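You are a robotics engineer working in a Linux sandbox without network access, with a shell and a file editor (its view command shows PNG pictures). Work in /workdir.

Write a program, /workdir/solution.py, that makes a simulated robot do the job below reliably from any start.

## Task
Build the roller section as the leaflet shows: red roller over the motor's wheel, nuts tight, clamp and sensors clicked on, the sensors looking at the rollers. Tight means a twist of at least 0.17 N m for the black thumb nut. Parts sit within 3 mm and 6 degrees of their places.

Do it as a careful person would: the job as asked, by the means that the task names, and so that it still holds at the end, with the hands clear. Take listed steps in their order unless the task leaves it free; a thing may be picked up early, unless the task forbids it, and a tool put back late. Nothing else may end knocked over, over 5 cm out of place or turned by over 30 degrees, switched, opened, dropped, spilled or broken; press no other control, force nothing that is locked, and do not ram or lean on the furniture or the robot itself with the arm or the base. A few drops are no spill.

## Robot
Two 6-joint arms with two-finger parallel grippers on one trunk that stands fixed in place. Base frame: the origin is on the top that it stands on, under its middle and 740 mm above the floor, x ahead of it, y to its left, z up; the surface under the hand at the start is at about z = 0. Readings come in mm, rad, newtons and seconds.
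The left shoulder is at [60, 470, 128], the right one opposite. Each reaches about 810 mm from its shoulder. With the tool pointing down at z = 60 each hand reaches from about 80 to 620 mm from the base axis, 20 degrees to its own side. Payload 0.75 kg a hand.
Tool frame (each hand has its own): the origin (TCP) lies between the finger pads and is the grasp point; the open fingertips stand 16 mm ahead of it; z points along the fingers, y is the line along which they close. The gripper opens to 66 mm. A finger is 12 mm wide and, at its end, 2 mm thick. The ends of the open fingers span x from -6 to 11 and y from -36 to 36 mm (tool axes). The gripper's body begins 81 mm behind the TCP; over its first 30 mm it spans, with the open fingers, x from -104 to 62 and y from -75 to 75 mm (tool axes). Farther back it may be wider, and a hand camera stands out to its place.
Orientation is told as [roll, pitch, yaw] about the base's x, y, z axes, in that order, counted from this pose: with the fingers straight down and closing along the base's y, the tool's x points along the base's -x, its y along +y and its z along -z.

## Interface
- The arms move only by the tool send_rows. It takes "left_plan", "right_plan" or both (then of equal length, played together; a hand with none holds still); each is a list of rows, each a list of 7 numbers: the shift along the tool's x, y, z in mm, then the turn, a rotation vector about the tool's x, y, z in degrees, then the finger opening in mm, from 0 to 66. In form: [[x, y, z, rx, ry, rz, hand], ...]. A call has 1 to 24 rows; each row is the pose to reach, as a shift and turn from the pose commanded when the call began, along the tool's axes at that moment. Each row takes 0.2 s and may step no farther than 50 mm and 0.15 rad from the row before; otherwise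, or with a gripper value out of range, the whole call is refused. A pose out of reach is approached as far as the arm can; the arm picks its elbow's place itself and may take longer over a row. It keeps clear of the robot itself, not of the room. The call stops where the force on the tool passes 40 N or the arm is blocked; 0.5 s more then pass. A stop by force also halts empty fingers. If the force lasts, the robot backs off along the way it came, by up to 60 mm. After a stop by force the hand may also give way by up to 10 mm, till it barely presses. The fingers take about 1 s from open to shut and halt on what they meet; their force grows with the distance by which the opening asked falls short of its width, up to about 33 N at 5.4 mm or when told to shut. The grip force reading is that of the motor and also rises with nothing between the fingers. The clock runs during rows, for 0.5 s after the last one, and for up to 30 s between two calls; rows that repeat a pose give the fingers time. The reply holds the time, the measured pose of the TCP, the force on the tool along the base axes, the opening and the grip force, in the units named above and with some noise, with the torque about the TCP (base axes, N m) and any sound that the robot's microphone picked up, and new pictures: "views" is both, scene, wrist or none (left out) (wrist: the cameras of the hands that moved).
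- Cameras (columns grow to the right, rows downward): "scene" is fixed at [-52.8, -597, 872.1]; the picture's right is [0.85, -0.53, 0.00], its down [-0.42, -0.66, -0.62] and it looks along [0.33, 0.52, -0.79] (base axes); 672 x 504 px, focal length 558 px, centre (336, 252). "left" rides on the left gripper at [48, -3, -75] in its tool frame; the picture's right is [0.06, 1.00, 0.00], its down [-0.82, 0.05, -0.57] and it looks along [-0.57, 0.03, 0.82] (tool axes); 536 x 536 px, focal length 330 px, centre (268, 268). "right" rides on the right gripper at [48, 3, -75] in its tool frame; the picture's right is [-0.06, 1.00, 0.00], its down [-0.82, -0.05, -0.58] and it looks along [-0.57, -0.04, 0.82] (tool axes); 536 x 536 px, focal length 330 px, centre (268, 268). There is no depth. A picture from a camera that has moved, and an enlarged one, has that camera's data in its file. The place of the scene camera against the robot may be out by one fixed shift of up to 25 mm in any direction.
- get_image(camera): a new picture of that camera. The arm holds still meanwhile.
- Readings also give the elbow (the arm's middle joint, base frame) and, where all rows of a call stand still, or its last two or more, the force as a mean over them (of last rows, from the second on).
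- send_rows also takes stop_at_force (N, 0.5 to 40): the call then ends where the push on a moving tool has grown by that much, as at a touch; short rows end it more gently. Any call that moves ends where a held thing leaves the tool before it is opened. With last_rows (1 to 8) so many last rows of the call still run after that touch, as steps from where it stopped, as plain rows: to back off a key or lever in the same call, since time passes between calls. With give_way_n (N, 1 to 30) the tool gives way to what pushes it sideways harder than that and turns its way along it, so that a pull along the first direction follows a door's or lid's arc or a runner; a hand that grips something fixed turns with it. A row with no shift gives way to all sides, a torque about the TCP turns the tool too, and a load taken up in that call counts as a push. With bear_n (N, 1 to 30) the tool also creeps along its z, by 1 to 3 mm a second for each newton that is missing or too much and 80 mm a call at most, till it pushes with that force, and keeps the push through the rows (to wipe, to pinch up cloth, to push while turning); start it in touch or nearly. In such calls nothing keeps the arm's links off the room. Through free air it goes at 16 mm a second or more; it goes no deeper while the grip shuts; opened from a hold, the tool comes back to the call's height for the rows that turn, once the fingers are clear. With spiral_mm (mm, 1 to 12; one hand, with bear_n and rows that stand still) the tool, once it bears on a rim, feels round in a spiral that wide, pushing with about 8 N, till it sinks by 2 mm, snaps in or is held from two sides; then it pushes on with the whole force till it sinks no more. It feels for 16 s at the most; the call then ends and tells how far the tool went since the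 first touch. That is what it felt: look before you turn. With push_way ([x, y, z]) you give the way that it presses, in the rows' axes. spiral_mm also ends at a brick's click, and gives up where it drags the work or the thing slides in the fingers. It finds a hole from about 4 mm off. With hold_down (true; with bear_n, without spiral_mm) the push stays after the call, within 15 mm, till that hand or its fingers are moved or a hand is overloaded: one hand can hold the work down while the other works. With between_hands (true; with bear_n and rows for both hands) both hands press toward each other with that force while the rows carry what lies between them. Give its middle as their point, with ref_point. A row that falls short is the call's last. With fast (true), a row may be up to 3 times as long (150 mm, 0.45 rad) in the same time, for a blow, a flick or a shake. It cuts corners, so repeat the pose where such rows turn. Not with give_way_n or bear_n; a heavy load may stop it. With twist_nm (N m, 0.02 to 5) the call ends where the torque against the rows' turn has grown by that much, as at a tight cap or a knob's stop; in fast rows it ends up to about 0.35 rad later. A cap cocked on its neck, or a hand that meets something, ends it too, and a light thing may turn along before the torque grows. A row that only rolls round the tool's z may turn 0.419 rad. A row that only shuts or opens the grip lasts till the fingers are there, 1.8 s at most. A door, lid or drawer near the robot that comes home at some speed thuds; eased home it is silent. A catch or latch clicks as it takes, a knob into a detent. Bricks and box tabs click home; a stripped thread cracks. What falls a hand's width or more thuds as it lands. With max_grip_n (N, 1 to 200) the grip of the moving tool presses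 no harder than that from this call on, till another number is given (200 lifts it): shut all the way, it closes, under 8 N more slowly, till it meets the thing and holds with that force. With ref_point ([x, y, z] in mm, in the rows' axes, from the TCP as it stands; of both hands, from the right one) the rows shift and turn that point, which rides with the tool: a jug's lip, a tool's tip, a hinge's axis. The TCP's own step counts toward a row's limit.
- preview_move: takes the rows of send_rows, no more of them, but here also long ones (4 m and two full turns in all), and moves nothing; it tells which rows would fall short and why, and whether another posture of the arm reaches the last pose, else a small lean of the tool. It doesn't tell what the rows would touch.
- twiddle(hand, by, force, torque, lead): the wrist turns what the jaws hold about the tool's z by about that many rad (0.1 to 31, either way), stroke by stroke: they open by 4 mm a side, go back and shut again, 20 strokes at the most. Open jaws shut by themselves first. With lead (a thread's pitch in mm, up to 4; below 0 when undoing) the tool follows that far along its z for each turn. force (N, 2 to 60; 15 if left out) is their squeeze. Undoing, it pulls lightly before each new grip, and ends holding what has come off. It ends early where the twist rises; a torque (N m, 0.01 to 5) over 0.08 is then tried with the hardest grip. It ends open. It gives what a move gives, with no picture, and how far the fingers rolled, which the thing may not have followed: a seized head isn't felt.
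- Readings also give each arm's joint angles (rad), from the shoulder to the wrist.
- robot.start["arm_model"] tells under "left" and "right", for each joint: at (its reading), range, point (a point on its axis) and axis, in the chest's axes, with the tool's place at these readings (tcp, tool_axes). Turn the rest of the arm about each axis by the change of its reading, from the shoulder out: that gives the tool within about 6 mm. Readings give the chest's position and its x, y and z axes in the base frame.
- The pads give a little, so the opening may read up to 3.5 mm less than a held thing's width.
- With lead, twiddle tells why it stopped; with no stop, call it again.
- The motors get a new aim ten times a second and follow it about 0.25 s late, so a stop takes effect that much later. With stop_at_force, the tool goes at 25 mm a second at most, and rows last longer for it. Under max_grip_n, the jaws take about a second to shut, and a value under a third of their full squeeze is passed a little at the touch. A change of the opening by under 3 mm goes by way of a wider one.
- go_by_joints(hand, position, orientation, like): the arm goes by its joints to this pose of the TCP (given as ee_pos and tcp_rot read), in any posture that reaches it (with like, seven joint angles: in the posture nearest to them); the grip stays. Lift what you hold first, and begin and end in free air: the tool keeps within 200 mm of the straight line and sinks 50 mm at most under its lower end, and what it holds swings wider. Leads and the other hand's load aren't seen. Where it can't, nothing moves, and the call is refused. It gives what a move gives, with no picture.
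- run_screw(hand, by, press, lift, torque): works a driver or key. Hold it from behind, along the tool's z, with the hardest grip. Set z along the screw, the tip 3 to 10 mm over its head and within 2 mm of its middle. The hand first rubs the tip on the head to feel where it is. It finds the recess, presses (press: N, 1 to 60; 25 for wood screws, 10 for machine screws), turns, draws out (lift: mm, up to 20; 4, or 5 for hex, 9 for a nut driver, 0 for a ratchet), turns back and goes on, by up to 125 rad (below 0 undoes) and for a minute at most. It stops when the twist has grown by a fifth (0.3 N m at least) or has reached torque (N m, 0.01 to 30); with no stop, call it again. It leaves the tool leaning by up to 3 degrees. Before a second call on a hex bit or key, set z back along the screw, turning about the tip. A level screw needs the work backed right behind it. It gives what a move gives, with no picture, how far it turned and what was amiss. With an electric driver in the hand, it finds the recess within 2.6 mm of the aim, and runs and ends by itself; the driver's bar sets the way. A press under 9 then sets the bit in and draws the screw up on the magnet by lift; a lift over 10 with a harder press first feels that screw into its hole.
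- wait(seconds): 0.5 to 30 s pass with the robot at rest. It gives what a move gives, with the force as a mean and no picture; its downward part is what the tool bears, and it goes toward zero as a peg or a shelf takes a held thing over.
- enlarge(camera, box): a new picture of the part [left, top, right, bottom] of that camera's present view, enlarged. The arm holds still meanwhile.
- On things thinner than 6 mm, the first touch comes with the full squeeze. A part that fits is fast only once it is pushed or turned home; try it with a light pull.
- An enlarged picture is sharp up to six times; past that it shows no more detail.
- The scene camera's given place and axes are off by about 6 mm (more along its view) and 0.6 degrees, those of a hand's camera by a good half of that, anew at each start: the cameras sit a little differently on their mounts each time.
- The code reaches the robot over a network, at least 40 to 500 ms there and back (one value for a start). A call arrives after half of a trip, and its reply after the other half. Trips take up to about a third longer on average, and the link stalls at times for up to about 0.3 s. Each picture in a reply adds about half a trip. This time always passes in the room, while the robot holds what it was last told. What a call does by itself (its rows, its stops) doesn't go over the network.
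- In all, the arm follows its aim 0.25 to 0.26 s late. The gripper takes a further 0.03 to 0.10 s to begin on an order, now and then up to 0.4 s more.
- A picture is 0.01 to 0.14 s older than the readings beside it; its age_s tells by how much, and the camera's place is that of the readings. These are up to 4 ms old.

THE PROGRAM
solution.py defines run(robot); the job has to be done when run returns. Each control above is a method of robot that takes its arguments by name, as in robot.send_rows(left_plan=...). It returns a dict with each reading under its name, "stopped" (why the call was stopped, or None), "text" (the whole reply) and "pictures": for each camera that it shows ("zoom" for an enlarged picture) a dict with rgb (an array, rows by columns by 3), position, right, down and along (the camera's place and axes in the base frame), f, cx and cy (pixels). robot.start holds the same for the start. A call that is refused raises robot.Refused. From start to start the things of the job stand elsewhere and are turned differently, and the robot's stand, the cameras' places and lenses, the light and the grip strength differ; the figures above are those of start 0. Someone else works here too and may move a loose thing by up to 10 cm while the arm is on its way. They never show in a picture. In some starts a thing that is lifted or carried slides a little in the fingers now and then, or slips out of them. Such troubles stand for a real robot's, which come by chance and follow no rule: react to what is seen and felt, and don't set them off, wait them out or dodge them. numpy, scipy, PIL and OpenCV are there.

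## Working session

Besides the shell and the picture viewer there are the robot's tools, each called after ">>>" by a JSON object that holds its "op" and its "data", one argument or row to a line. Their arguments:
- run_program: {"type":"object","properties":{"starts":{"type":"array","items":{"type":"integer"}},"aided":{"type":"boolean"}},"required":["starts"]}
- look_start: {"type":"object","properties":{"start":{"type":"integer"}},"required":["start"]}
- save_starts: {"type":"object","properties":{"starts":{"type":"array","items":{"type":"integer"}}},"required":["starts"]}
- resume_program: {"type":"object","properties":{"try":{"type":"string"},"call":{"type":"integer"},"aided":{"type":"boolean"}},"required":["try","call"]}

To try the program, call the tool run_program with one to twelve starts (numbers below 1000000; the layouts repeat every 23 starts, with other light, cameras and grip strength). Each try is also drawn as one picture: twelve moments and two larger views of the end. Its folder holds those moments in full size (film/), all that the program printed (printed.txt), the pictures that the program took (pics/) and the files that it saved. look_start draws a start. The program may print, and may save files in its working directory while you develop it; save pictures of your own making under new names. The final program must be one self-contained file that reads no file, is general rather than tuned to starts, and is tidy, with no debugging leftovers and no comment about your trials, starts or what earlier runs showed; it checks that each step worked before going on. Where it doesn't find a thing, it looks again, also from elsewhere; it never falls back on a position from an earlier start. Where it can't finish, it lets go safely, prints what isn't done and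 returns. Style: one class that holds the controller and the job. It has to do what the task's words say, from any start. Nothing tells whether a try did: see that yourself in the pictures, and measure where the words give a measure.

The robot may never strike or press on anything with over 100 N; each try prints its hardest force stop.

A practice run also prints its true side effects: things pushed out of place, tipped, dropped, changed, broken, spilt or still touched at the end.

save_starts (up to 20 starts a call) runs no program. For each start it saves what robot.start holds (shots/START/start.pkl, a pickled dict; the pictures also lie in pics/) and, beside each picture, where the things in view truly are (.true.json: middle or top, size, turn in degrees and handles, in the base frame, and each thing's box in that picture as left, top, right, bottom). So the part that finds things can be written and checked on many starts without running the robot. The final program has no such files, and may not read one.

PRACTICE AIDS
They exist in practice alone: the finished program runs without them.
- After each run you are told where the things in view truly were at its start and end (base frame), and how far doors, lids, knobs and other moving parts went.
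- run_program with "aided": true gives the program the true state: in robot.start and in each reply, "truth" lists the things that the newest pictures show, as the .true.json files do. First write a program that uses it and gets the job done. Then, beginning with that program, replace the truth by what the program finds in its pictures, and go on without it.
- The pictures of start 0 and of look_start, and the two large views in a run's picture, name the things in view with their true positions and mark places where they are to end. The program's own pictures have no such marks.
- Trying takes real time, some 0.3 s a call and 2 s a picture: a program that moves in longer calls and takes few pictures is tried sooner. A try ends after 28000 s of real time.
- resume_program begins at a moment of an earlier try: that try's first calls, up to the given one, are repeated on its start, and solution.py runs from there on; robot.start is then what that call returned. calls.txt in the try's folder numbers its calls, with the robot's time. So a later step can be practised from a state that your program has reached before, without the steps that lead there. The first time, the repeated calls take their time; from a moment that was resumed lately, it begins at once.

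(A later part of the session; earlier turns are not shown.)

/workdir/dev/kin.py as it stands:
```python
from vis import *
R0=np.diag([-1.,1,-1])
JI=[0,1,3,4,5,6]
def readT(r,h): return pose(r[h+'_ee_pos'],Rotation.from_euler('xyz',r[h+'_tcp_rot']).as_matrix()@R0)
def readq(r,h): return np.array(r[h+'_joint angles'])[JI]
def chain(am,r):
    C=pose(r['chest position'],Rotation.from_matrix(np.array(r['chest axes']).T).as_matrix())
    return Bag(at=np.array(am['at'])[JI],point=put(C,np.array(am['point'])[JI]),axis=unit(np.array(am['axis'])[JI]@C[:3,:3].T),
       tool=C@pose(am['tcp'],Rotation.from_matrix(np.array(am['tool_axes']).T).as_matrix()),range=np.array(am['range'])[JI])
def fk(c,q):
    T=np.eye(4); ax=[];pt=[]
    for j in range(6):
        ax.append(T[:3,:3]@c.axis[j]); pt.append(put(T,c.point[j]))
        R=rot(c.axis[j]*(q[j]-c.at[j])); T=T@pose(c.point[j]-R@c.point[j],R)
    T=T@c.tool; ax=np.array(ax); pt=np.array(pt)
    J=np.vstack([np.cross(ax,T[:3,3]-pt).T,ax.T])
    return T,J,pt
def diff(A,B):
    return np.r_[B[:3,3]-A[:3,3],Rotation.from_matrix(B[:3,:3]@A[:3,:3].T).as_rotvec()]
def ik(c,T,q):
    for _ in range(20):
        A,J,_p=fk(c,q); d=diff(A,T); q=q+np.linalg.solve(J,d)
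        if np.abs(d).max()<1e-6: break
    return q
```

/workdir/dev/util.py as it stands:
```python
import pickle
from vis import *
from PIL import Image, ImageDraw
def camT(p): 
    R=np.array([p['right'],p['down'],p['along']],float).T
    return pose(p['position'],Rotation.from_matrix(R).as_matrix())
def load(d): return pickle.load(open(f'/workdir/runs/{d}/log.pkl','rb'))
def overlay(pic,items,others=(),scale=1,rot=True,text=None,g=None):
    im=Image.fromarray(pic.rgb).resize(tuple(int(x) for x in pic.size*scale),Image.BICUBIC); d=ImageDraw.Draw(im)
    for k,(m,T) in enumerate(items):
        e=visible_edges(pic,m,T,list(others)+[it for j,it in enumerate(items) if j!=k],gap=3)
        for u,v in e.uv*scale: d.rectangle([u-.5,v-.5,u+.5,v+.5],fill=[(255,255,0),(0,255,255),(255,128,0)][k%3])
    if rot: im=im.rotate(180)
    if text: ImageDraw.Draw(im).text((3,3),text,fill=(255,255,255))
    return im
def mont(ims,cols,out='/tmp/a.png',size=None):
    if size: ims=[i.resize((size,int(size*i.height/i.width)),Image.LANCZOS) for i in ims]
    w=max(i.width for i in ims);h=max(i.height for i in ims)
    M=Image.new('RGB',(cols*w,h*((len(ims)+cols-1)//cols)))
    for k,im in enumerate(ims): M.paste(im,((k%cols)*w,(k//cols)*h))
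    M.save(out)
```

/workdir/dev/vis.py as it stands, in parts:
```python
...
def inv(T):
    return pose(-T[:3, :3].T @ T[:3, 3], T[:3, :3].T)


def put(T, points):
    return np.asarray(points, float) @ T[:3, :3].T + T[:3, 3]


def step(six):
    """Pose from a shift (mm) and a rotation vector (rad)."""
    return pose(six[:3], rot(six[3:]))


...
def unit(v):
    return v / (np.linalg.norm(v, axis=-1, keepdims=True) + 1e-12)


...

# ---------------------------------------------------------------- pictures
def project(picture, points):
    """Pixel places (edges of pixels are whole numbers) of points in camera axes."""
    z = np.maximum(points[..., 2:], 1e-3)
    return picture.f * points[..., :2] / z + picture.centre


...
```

View /workdir/start0/pics/000_scene.png

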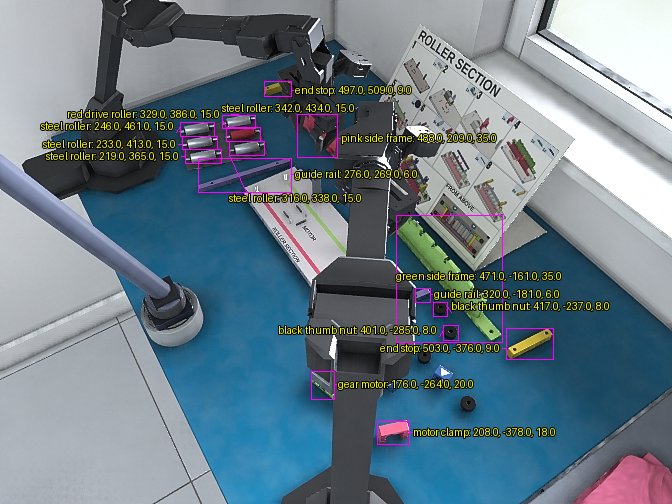

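```bash
cd /workdir/dev; python -c "
from util import *
for d in ['004_start0','005_start0','006_start0','007_start0']:
    try:
        L=load(d); print(d,[(i,e['tag']) for i,e in enumerate(L)])
    except Exception as e: print(d,e)
"; cat mont.py; ls ../runs/004_start0 ../runs/004_start0/pics | head -50
```

```text
004_start0 [Errno 2] No such file or directory: '/workdir/runs/004_start0/log.pkl'
005_start0 [(0, 'plate0'), (1, 'plate0_t'), (2, 'plate0_t'), (3, 'plate0_t'), (4, 'plate0_t'), (5, 'plate1'), (6, 'plate1_t'), (7, 'plate1_t'), (8, 'plate1_t'), (9, 'plate1_t'), (10, 'plate2'), (11, 'plate2_t'), (12, 'plate2_t'), (13, 'plate2_t'), (14, 'plate2_t'), (15, 'rightside'), (16, 'rightside_t'), (17, 'rightside_t'), (18, 'rightside_t'), (19, 'rightside_t'), (20, 'motor'), (21, 'motor_z'), (22, 'motor'), (23, 'motor_z'), (24, 'motor'), (25, 'motor_z'), (26, 'motor'), (27, 'motor_z'), (28, 'motor'), (29, 'motor_z'), (30, 'clamp'), (31, 'clamp_z'), (32, 'clamp'), (33, 'clamp_z'), (34, 'clamp'), (35, 'clamp_z'), (36, 'clamp'), (37, 'clamp_z')]
006_start0 [(0, 'sensor'), (1, 'sensor_z'), (2, 'sensor'), (3, 'sensor_z'), (4, 'sensor'), (5, 'sensor_z'), (6, 'sensor'), (7, 'sensor_z'), (8, 'nut'), (9, 'nut_z'), (10, 'nut'), (11, 'nut_z'), (12, 'stop'), (13, 'stop_z'), (14, 'stop'), (15, 'stop_z'), (16, 'stop'), (17, 'stop_z'), (18, 'frameend'), (19, 'frameend_z'), (20, 'frameend'), (21, 'frameend_z'), (22, 'frameend'), (23, 'frameend_z'), (24, 'framemid'), (25, 'framemid_z'), (26, 'framemid'), (27, 'framemid_z'), (28, 'rail'), (29, 'rail_z'), (30, 'rail'), (31, 'rail_z'), (32, 'nest'), (33, 'nest_z'), (34, 'nest'), (35, 'nest_z'), (36, 'nest'), (37, 'nest_z'), (38, 'nest'), (39, 'nest_z'), (40, 'post'), (41, 'post_z'), (42, 'post'), (43, 'post_z'), (44, 'post'), (45, 'post_z'),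 (46, 'stud'), (47, 'stud_z'), (48, 'stud'), (49, 'stud_z'), (50, 'fing66'), (51, 'fing66_z'), (52, 'fing44'), (53, 'fing44_z'), (54, 'fing22'), (55, 'fing22_z'), (56, 'fing0'), (57, 'fing0_z'), (58, 'tray'), (59, 'tray_z'), (60, 'tray'), (61, 'tray_z'), (62, 'tray'), (63, 'tray_z'), (64, 'tray'), (65, 'tray_z'), (66, 'roller'), (67, 'roller_z'), (68, 'roller'), (69, 'roller_z'), (70, 'roller'), (71, 'roller_z')]
007_start0 [(0, 'rand'), (1, 'rand'), (2, 'rand'), (3, 'rand'), (4, 'rand'), (5, 'rand'), (6, 'rand'), (7, 'rand'), (8, 'rand'), (9, 'rand'), (10, 'rand'), (11, 'rand'), (12, 'rand'), (13, 'rand'), (14, 'rand'), (15, 'rand'), (16, 'rand'), (17, 'rand'), (18, 'rand'), (19, 'rand'), (20, 'rand'), (21, 'rand'), (22, 'step'), (23, 'step'), (24, 'step'), (25, 'step'), (26, 'step'), (27, 'step'), (28, 'step'), (29, 'step'), (30, 'step'), (31, 'step'), (32, 'step'), (33, 'step'), (34, 'step'), (35, 'step'), (36, 'step'), (37, 'step'), (38, 'step'), (39, 'step'), (40, 'step'), (41, 'step'), (42, 'step'), (43, 'step'), (44, 'step'), (45, 'step'), (46, 'step'), (47, 'step'), (48, 'step'), (49, 'step'), (50, 'step'), (51, 'step'), (52, 'step'), (53, 'step'), (54, 'step'), (55, 'step'), (56, 'step'), (57, 'step'), (58, 'step'), (59, 'step'), (60, 'step'), (61, 'step'), (62, 'step'), (63, 'step'), (64, 'step'), (65, 'step'), (66, 'step'), (67, 'step'), (68, 'step'), (69, 'step'), (70, 'step'), (71, 'rand'), (72, 'rand'), (73, 'rand'), (74, 'rand'), (75, 'rand'), (76, 'rand'), (77, 'rand'), (78, 'rand'), (79, 'rand'), (80, 'rand'), (81, 'rand'), (82, 'rand'), (83, 'rand'), (84, 'rand'), (85, 'rand'), (86, 'rand'), (87, 'rand'), (88, 'rand'), (89, 'rand'), (90, 'rand'), (91, 'rand'), (92, 'rand'), (93, 'step'), (94, 'step'), (95, 'step'), (96, 'step'), (97, 'step'), (98, 'step'),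 (99, 'step'), (100, 'step'), (101, 'step'), (102, 'step'), (103, 'step'), (104, 'step'), (105, 'step'), (106, 'step'), (107, 'step'), (108, 'step'), (109, 'step'), (110, 'step'), (111, 'step'), (112, 'step'), (113, 'step'), (114, 'step'), (115, 'step'), (116, 'step'), (117, 'step'), (118, 'step'), (119, 'step'), (120, 'step'), (121, 'step'), (122, 'step'), (123, 'step'), (124, 'step'), (125, 'step'), (126, 'step'), (127, 'step'), (128, 'step'), (129, 'step'), (130, 'step'), (131, 'step'), (132, 'step'), (133, 'step'), (134, 'step'), (135, 'step'), (136, 'step'), (137, 'step'), (138, 'step'), (139, 'step'), (140, 'step'), (141, 'step')]
import sys
from PIL import Image, ImageDraw
# usage: mont.py out cols size[r] files...
out,cols,size=sys.argv[1],int(sys.argv[2]),sys.argv[3]
rot=size.endswith('r'); size=int(size.rstrip('r'))
fs=sys.argv[4:]
ims=[]
for f in fs:
    im=Image.open(f).convert('RGB')
    if rot: im=im.rotate(180)
    im=im.resize((size,int(size*im.height/im.width)),Image.LANCZOS)
    ImageDraw.Draw(im).text((3,3),f.split('/')[-1],fill=(255,255,0))
    ims.append(im)
h=max(i.height for i in ims)
M=Image.new('RGB',(cols*size,h*((len(ims)+cols-1)//cols)))
for k,im in enumerate(ims): M.paste(im,((k%cols)*size,(k//cols)*h))
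M.save(out)
../runs/004_start0:
calls.txt
film
film.png
pics
printed.txt
solution.py

../runs/004_start0/pics:
000_left.json
000_left.png
000_right.json
000_right.png
000_scene.json
000_scene.png
004_scene.json
004_scene.png
005_zoom.json
005_zoom.png
006_zoom.json
006_zoom.png
007_zoom.json
007_zoom.png
008_zoom.json
008_zoom.png
009_zoom.json
009_zoom.png
010_zoom.json
010_zoom.png
011_zoom.json
011_zoom.png
012_zoom.json
012_zoom.png
015_right.json
015_right.png
016_zoom.json
016_zoom.png
017_zoom.json
017_zoom.png
018_zoom.json
018_zoom.png
019_zoom.json
019_zoom.png
020_zoom.json
020_zoom.png
021_zoom.json
021_zoom.png
022_zoom.json
022_zoom.png
023_zoom.json
```

```bash
cd /workdir/dev; python -c "
from util import *
L=load('006_start0')
ims=[Image.fromarray(np.asarray(L[i]['pic']['rgb'])) for i in [50,52,54,56,51,53,55,57]]
mont(ims,4,'/tmp/a.png',size=480)
ims=[Image.fromarray(np.asarray(L[i]['pic']['rgb'])).rotate(180) for i in range(8)]
mont(ims,4,'/tmp/b.png',size=480)
"; ls ../runs/004_start0/pics/*.png | tail -22
```

```text
../runs/004_start0/pics/004_scene.png
../runs/004_start0/pics/005_zoom.png
../runs/004_start0/pics/006_zoom.png
../runs/004_start0/pics/007_zoom.png
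../runs/004_start0/pics/008_zoom.png
../runs/004_start0/pics/009_zoom.png
../runs/004_start0/pics/010_zoom.png
../runs/004_start0/pics/011_zoom.png
../runs/004_start0/pics/012_zoom.png
../runs/004_start0/pics/015_right.png
../runs/004_start0/pics/016_zoom.png
../runs/004_start0/pics/017_zoom.png
../runs/004_start0/pics/018_zoom.png
../runs/004_start0/pics/019_zoom.png
../runs/004_start0/pics/020_zoom.png
../runs/004_start0/pics/021_zoom.png
../runs/004_start0/pics/022_zoom.png
../runs/004_start0/pics/023_zoom.png
../runs/004_start0/pics/024_zoom.png
../runs/004_start0/pics/025_zoom.png
../runs/004_start0/pics/026_zoom.png
../runs/004_start0/pics/027_zoom.png
```

View /tmp/a.png

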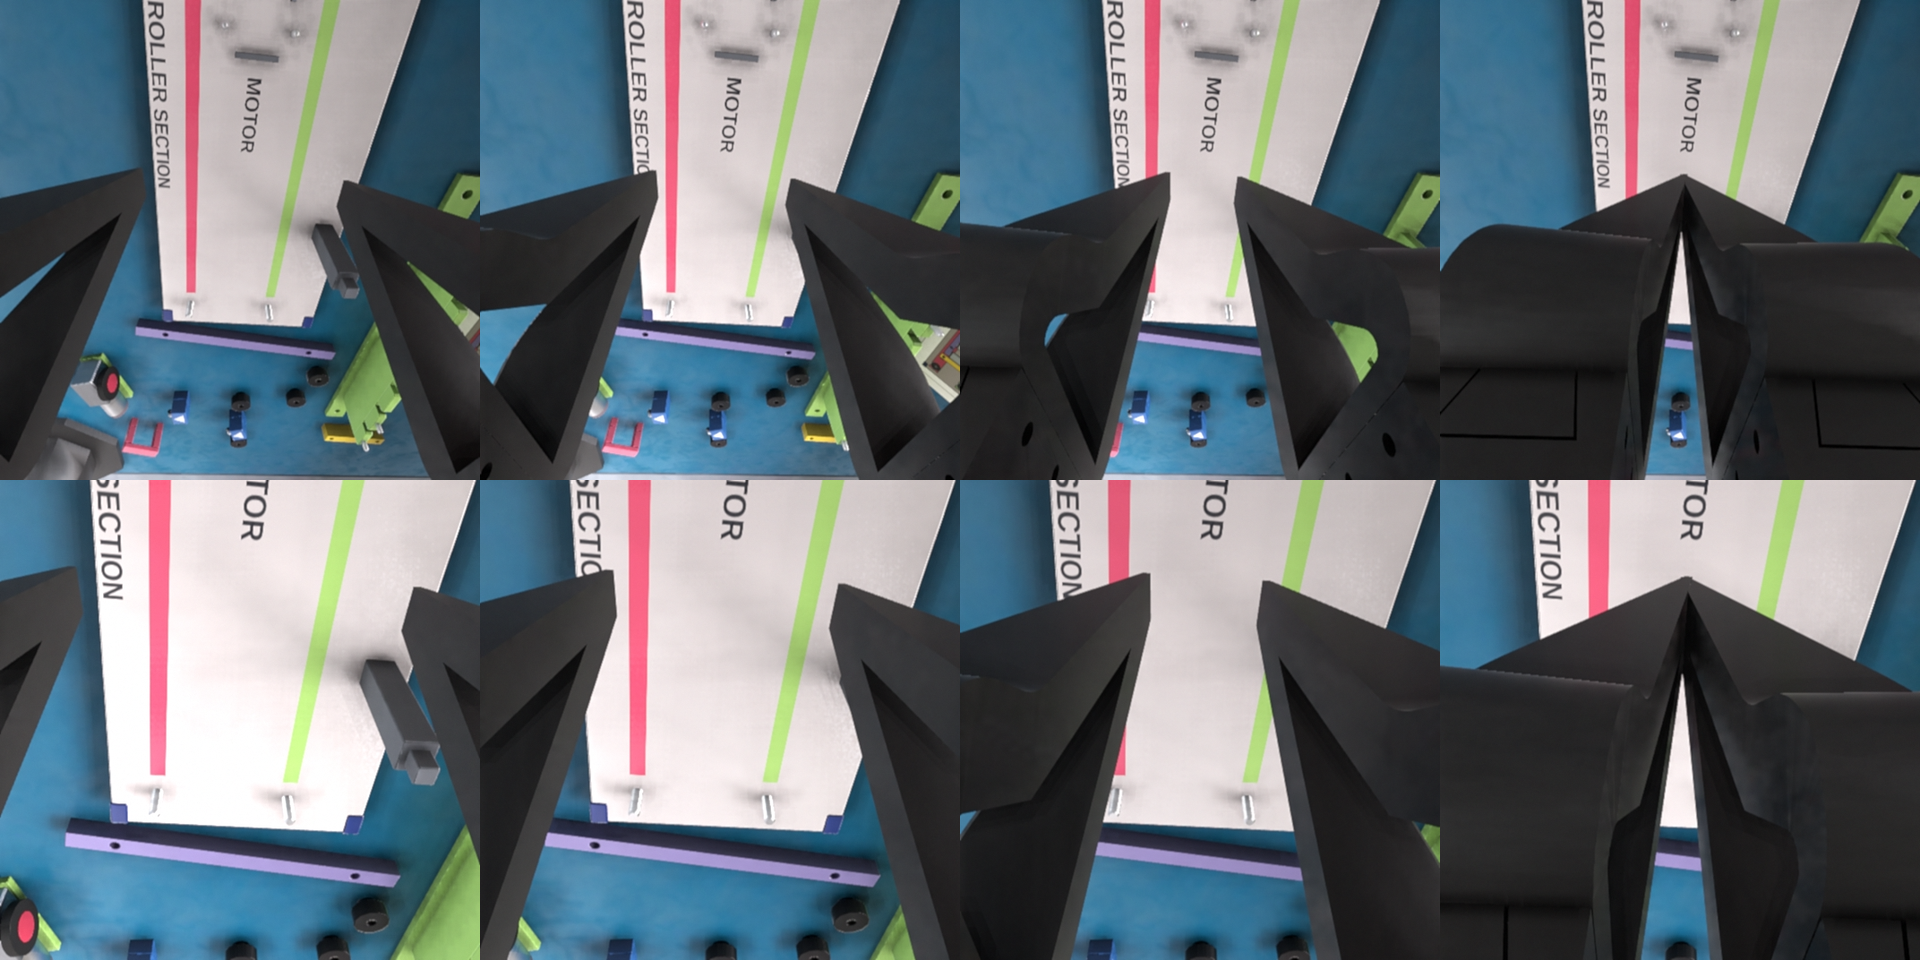

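View /tmp/b.png

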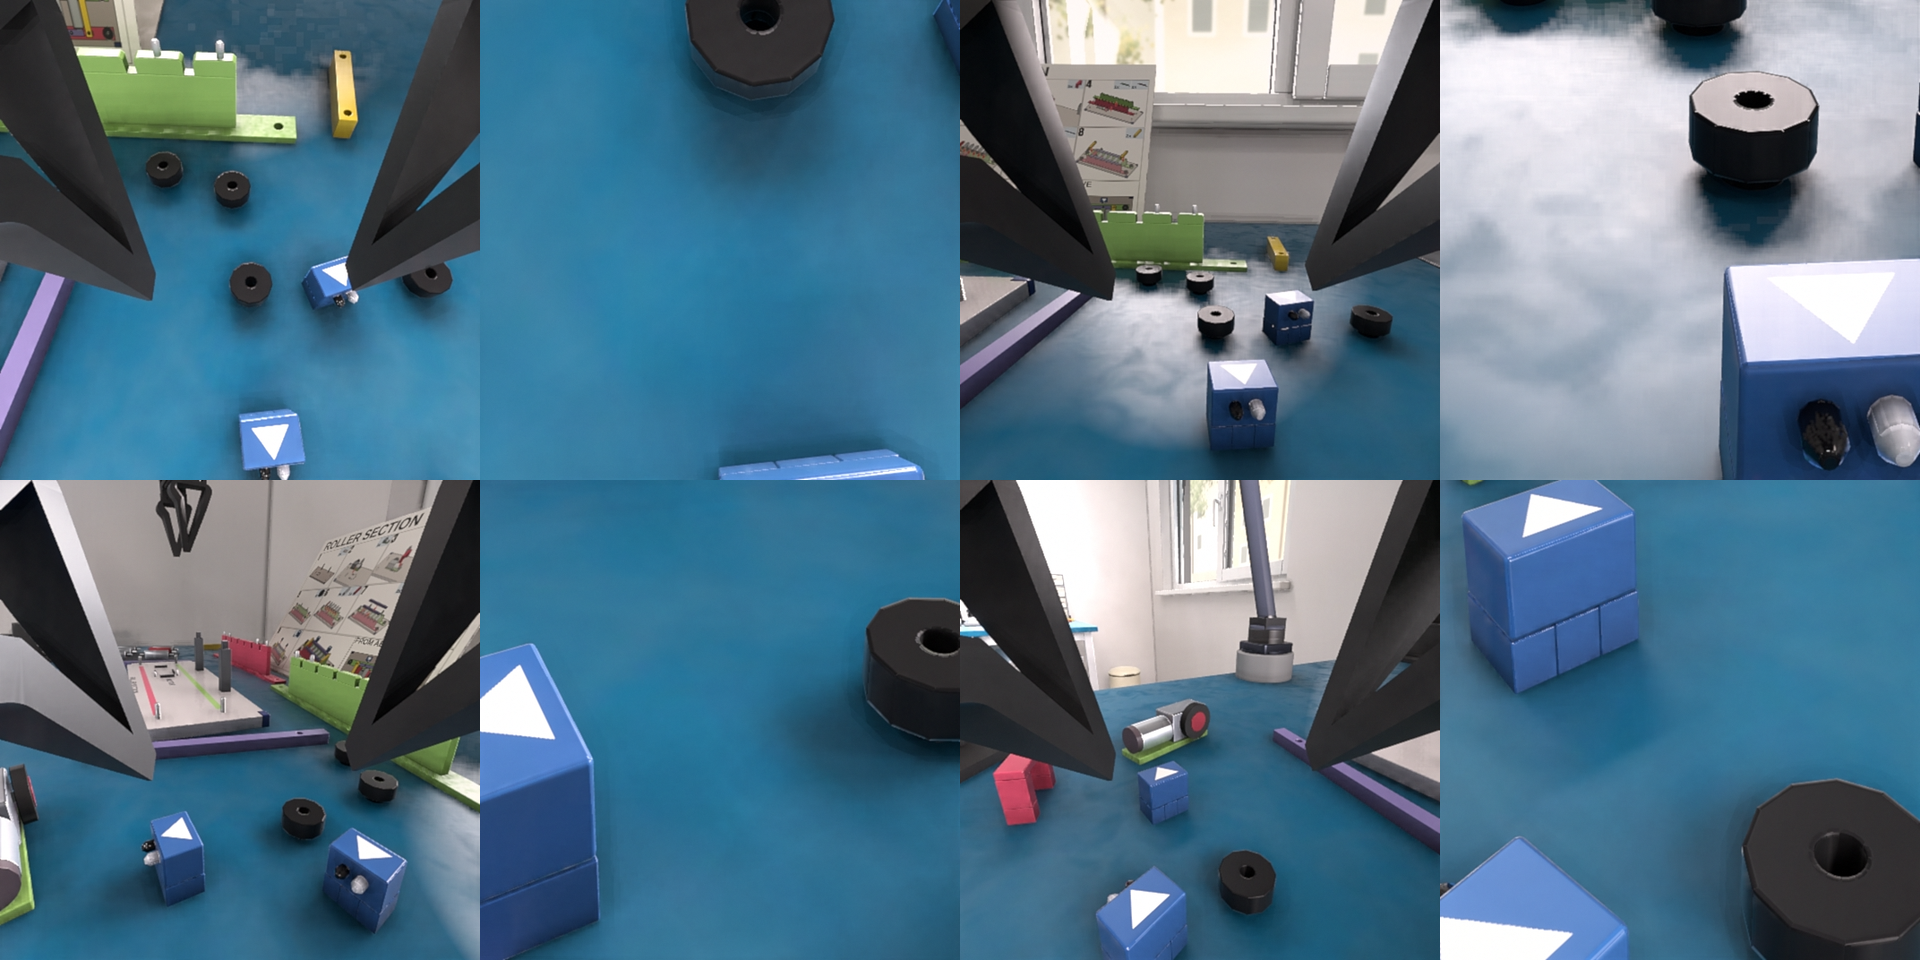

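```bash
cd /workdir/dev; python -c "
from util import *
L=load('006_start0')
print(L[50]['hand'],[L[i]['read'][L[i]['hand']+'_width'] for i in (50,52,54,56)])
print({k:v for k,v in L[50]['pic'].items() if k!='rgb'})
ims=[]
for i in [50,52,54,56]:
    a=np.asarray(L[i]['pic']['rgb']).astype(float); a=(255*(a/255)**0.55).astype(np.uint8)
    im=Image.fromarray(a).crop((0,160,536,536)).resize((1072,752),Image.BICUBIC); d=ImageDraw.Draw(im)
    for x in range(0,536,40): d.line([(2*x,0),(2*x,8)],fill=(255,0,0)); d.text((2*x+2,8),str(x),fill=(255,0,0))
    for y in range(160,536,40): d.line([(0,2*(y-160)),(8,2*(y-160))],fill=(255,0,0)); d.text((10,2*(y-160)),str(y),fill=(255,0,0))
    ims.append(im)
mont(ims,2,'/tmp/a.png')
"; python - <<'E'
import json,glob
t=json.load(open(glob.glob('/workdir/shots/0/pics/*scene.true.json')[0]))
print(t if not isinstance(t,list) else [ (x.get('name'),) for x in t]); print(t[0] if isinstance(t,list) else '')
E
```

```text
left [65.9, 43.8, 21.8, 0.0]
{'position': array([293.6,  80.9, 204.4]), 'right': array([0.9984, 0.056 , 0.0018]), 'down': array([ 0.045 , -0.8213,  0.5687]), 'along': array([ 0.0333, -0.5678, -0.8226]), 'f': 330.4, 'cx': 268.0, 'cy': 268.0, 'age_s': 0.03}
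{'time_s': 0.0, 'things': [{'name': 'gear motor', 'centre': [176.0, -264.0, 20.0], 'size': [84.0, 34.0, 40.0], 'yaw': -73.0, 'tilt': 0, 'foot_top_z': [0.0, 40.0], 'box': [311, 371, 334, 399]}, {'name': 'pink side frame', 'centre': [488.0, 209.0, 35.0], 'size': [348.0, 24.0, 69.0], 'yaw': -88.0, 'tilt': 0, 'foot_top_z': [0.0, 69.0], 'box': [297, 114, 337, 157]}, {'name': 'green side frame', 'centre': [471.0, -161.0, 35.0], 'size': [348.0, 24.0, 69.0], 'yaw': -92.0, 'tilt': 0, 'foot_top_z': [0.0, 69.0], 'box': [396, 215, 502, 342]}, {'name': 'red drive roller', 'centre': [329.0, 386.0, 15.0], 'size': [22.0, 80.0, 22.0], 'yaw': -105.0, 'tilt': 0, 'foot_top_z': [4.0, 26.0], 'box': [226, 127, 260, 141]}, {'name': 'steel roller', 'centre': [246.0, 461.0, 15.0], 'size': [22.0, 80.0, 22.0], 'yaw': -105.0, 'tilt': 0, 'foot_top_z': [4.0, 26.0], 'box': [180, 122, 214, 136]}, {'name': 'steel roller', 'centre': [233.0, 413.0, 15.0], 'size': [22.0, 80.0, 22.0], 'yaw': -105.0, 'tilt': 0, 'foot_top_z': [4.0, 26.0], 'box': [182, 136, 217, 149]}, {'name': 'steel roller', 'centre': [219.0, 365.0, 15.0], 'size': [22.0, 80.0, 22.0], 'yaw': -105.0, 'tilt': 0, 'foot_top_z': [4.0, 26.0], 'box': [185, 149, 221, 163]}, {'name': 'steel roller', 'centre': [342.0, 434.0, 15.0], 'size': [22.0, 80.0, 22.0], 'yaw': -105.0, 'tilt': 0, 'foot_top_z': [4.0, 26.0], 'box': [222, 115, 255, 128]}, {'name': 'steel roller', 'centre': [316.0, 338.0, 15.0], 'size': [22.0, 80.0, 22.0], 'yaw': -105.0, 'tilt': 0, 'foot_top_z': [4.0, 26.0], 'box': [229, 141, 264, 155]}, {'name': 'guide rail', 'centre': [276.0, 269.0, 6.0], 'size': [210.0, 12.0, 12.0], 'yaw': -8.0, 'tilt': 0, 'foot_top_z': [0.0, 12.0], 'box': [198, 158, 291, 192]}, {'name': 'end stop', 'centre': [497.0, 509.0, 9.0], 'size': [14.0, 86.0, 18.0], 'yaw': -93.0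, 'tilt': 0, 'foot_top_z': [0.0, 18.0], 'box': [264, 81, 291, 96]}, {'name': 'guide rail', 'centre': [320.0, -181.0, 6.0], 'size': [210.0, 12.0, 12.0], 'yaw': -7.0, 'tilt': 0, 'foot_top_z': [0.0, 12.0], 'box': [415, 288, 430, 302]}, {'name': 'end stop', 'centre': [503.0, -376.0, 9.0], 'size': [14.0, 86.0, 18.0], 'yaw': -95.0, 'tilt': 0, 'foot_top_z': [0.0, 18.0], 'box': [506, 328, 553, 359]}, {'name': 'motor clamp', 'centre': [208.0, -378.0, 18.0], 'size': [16.0, 44.0, 36.0], 'yaw': -110.0, 'tilt': 0, 'foot_top_z': [0.0, 36.0], 'box': [377, 421, 409, 444]}, {'name': 'black thumb nut', 'centre': [417.0, -237.0, 8.0], 'size': [25.0, 25.0, 15.0], 'yaw': 81.0, 'tilt': 0, 'foot_top_z': [0.0, 15.0], 'box': [433, 302, 447, 316]}, {'name': 'black thumb nut', 'centre': [401.0, -285.0, 8.0], 'size': [25.0, 25.0, 15.0], 'yaw': 60.0, 'tilt': 0, 'foot_top_z': [0.0, 15.0], 'box': [443, 325, 458, 340]}]}
```

View /tmp/a.png

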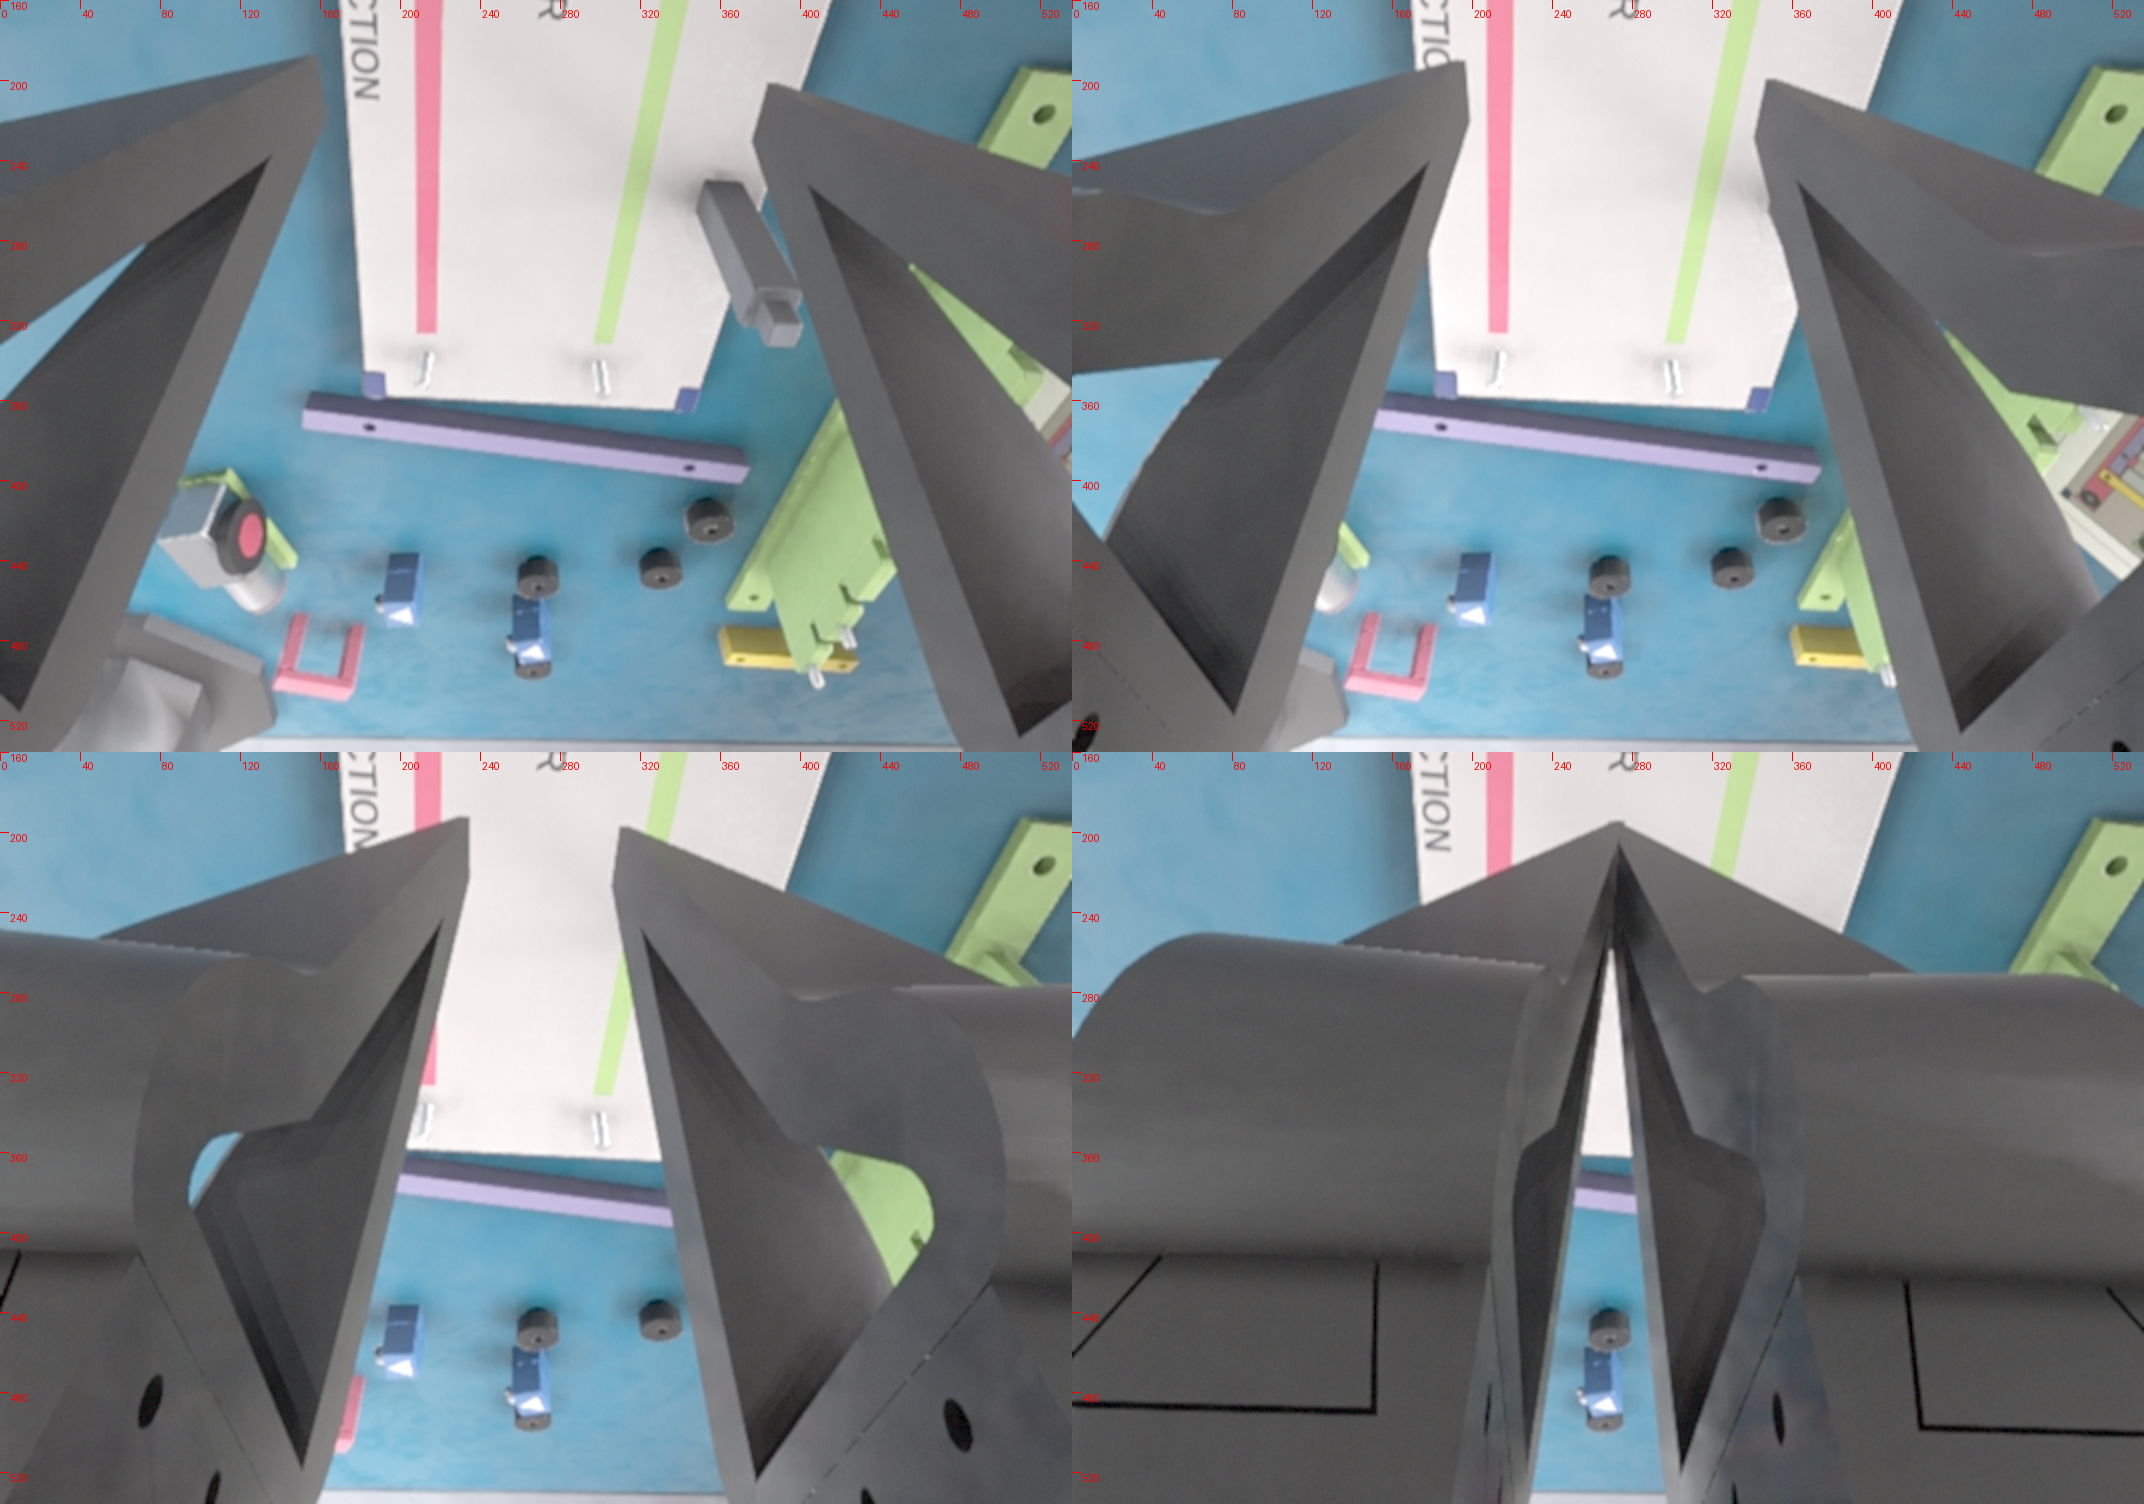

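```bash
cd /workdir/dev; cat > t9.py <<'E'
from util import *
from kin import *
from scipy.optimize import least_squares
S=pickle.load(open('/workdir/shots/0/start.pkl','rb'))
M=inv(readT(S,'left'))@camT(S['pictures']['left']); print(M.round(4))
MR=inv(readT(S,'right'))@camT(S['pictures']['right']); print(MR.round(4))
W=[65.9,43.8,21.8,0]
def px(k,x,y): return np.array([(x-1072*(k%2))/2,(y-752*(k//2))/2+160])
obs=[]
def add(n,k,s,x,y): obs.append((n,k,s,px(k,x,y)))
for n,k,s,x,y in [('A',0,-1,317,56),('B',0,-1,325,118),('C',0,-1,270,157),('D',0,-1,20,710),('A',0,1,770,84),('B',0,1,752,140),('C',0,1,808,185),('D',0,1,1020,737),
 ('A',1,-1,1464,62),('B',1,-1,1469,120),('C',1,-1,1427,165),('D',1,-1,1233,713),('A',1,1,1768,79),('B',1,1,1755,138),('C',1,1,1798,180),('D',1,1,1961,732),
 ('A',2,-1,468,817),('B',2,-1,469,878),('C',2,-1,442,920),('D',2,-1,303,1468),('A',2,1,621,827),('B',2,1,612,885),('C',2,1,642,927),('D',2,1,756,1480),
 ('D',3,-1,1527,1468),('D',3,1,1682,1472),
 ('E',1,-1,1228,213),('E',1,1,2025,254),('E',2,-1,322,973),('E',2,1,808,1000),('E',3,-1,1563,985),('E',3,1,1705,993),
 ('F',1,-1,1220,358),('F',1,1,2008,390),('F',2,-1,312,1120),('F',2,1,790,1141),('F',3,-1,1556,1130),('F',3,1,1692,1134),
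 ('G',2,-1,138,1253),('G',2,1,990,1285),('G',3,-1,1490,1264),('G',3,1,1798,1274),
 ('H',2,-1,235,955),('H',2,1,880,988),('H',3,-1,1535,965),('H',3,1,1745,977),
 ('I',2,-1,190,1190),('I',2,1,933,1218),('I',3,-1,1513,1205),('I',3,1,1765,1212),
 ]: add(n,k,s,x,y)
lines=[('L1',0,-1,0,124),('L1',0,1,1072,176),('L1',1,-1,1072,160),('L1',1,1,2144,212),('L1',2,-1,98,938),('L1',2,1,1030,985),('L1',3,-1,1338,945),('L1',3,1,1915,972),
 ('L2',0,-1,128,612),('L2',0,1,960,738),('L2',1,-1,1302,650),('L2',1,1,1910,738),('L2',2,-1,320,1490),('L2',2,1,722,1490),('L2',3,-1,1533,1490),('L2',3,1,1665,1490)]
names=sorted(set(o[0] for o in obs))
pic=Bag(f=330.4,centre=np.array([268.,268]))
def un(x):
    P={n:x[6+3*i:9+3*i] for i,n in enumerate(names)}; j=6+3*len(names)
    P['L1']=np.r_[x[j:j+2],-50]; P['L2']=np.r_[x[j+2:j+4],-50]
    return M@step(x[:6]),P
def pr(C,p,k,s): return project(pic,put(inv(C),[p[0],s*(p[1]+W[k]/2),p[2]]))
def res(x):
    C,P=un(x); r=[]
    for n,k,s,uv in obs: r+=list((pr(C,P[n],k,s)-uv)/(0.5 if n in 'ABCD' else 3))
    for n,k,s,X,Y in lines:
        a=pr(C,P['A' if n=='L1' else 'B'],k,s); b=pr(C,P[n],k,s); d=unit(b-a); e=px(k,X,Y)-a; r.append(d[0]*e[1]-d[1]*e[0])
    r+=[(P['A'][0]+P['B'][0])*10,(P['A'][2]-16)*10,(P['B'][2]-16)*3,x[3]*300,P['A'][1]*3]
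    return r
x0=np.r_[np.zeros(6),np.tile([0,0,-20.],len(names)),20,20,-20,2]
s=least_squares(res,x0); C,P=un(s.x)
print(s.x[:3].round(2),np.degrees(s.x[3:6]).round(2),np.sqrt(np.mean(s.fun**2)))
for n in P: print(n,P[n].round(1))
print(C.round(3))
E
python t9.py
```

```text
[[ 5.93000e-02 -8.16600e-01 -5.74100e-01  4.78616e+01]
 [ 9.98200e-01  4.88000e-02  3.38000e-02 -2.08610e+00]
 [ 4.00000e-04 -5.75100e-01  8.18100e-01 -7.50088e+01]
 [ 0.00000e+00  0.00000e+00  0.00000e+00  1.00000e+00]]
[[-6.09000e-02 -8.15900e-01 -5.75000e-01  4.77072e+01]
 [ 9.98100e-01 -4.89000e-02 -3.62000e-02  2.43930e+00]
 [ 1.40000e-03 -5.76100e-01  8.17300e-01 -7.46144e+01]
 [ 0.00000e+00  0.00000e+00  0.00000e+00  1.00000e+00]]
[-1.11  4.2   2.48] [-0.   -0.37  0.07] 1.569851107227628
A [ 4.9  0.3 16. ]
B [-4.9  0.2 16.1]
C [-1.8  2.2 -1.6]
D [-19.    6.4 -55.9]
E [ 16.8   4.8 -40.3]
F [  8.5   4.8 -45.2]
G [ 17.7   6.3 -60.5]
H [ 23.1   5.7 -47.3]
I [ 17.2   5.8 -57.2]
L1 [ 20.   25.3 -50. ]
L2 [-26.6   5.8 -50. ]
[[ 5.5000e-02 -8.1700e-01 -5.7500e-01  4.2940e+01]
 [ 9.9800e-01  4.8000e-02  2.7000e-02 -2.9060e+00]
 [ 5.0000e-03 -5.7500e-01  8.1800e-01 -7.5396e+01]
 [ 0.0000e+00  0.0000e+00  0.0000e+00  1.0000e+00]]
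```

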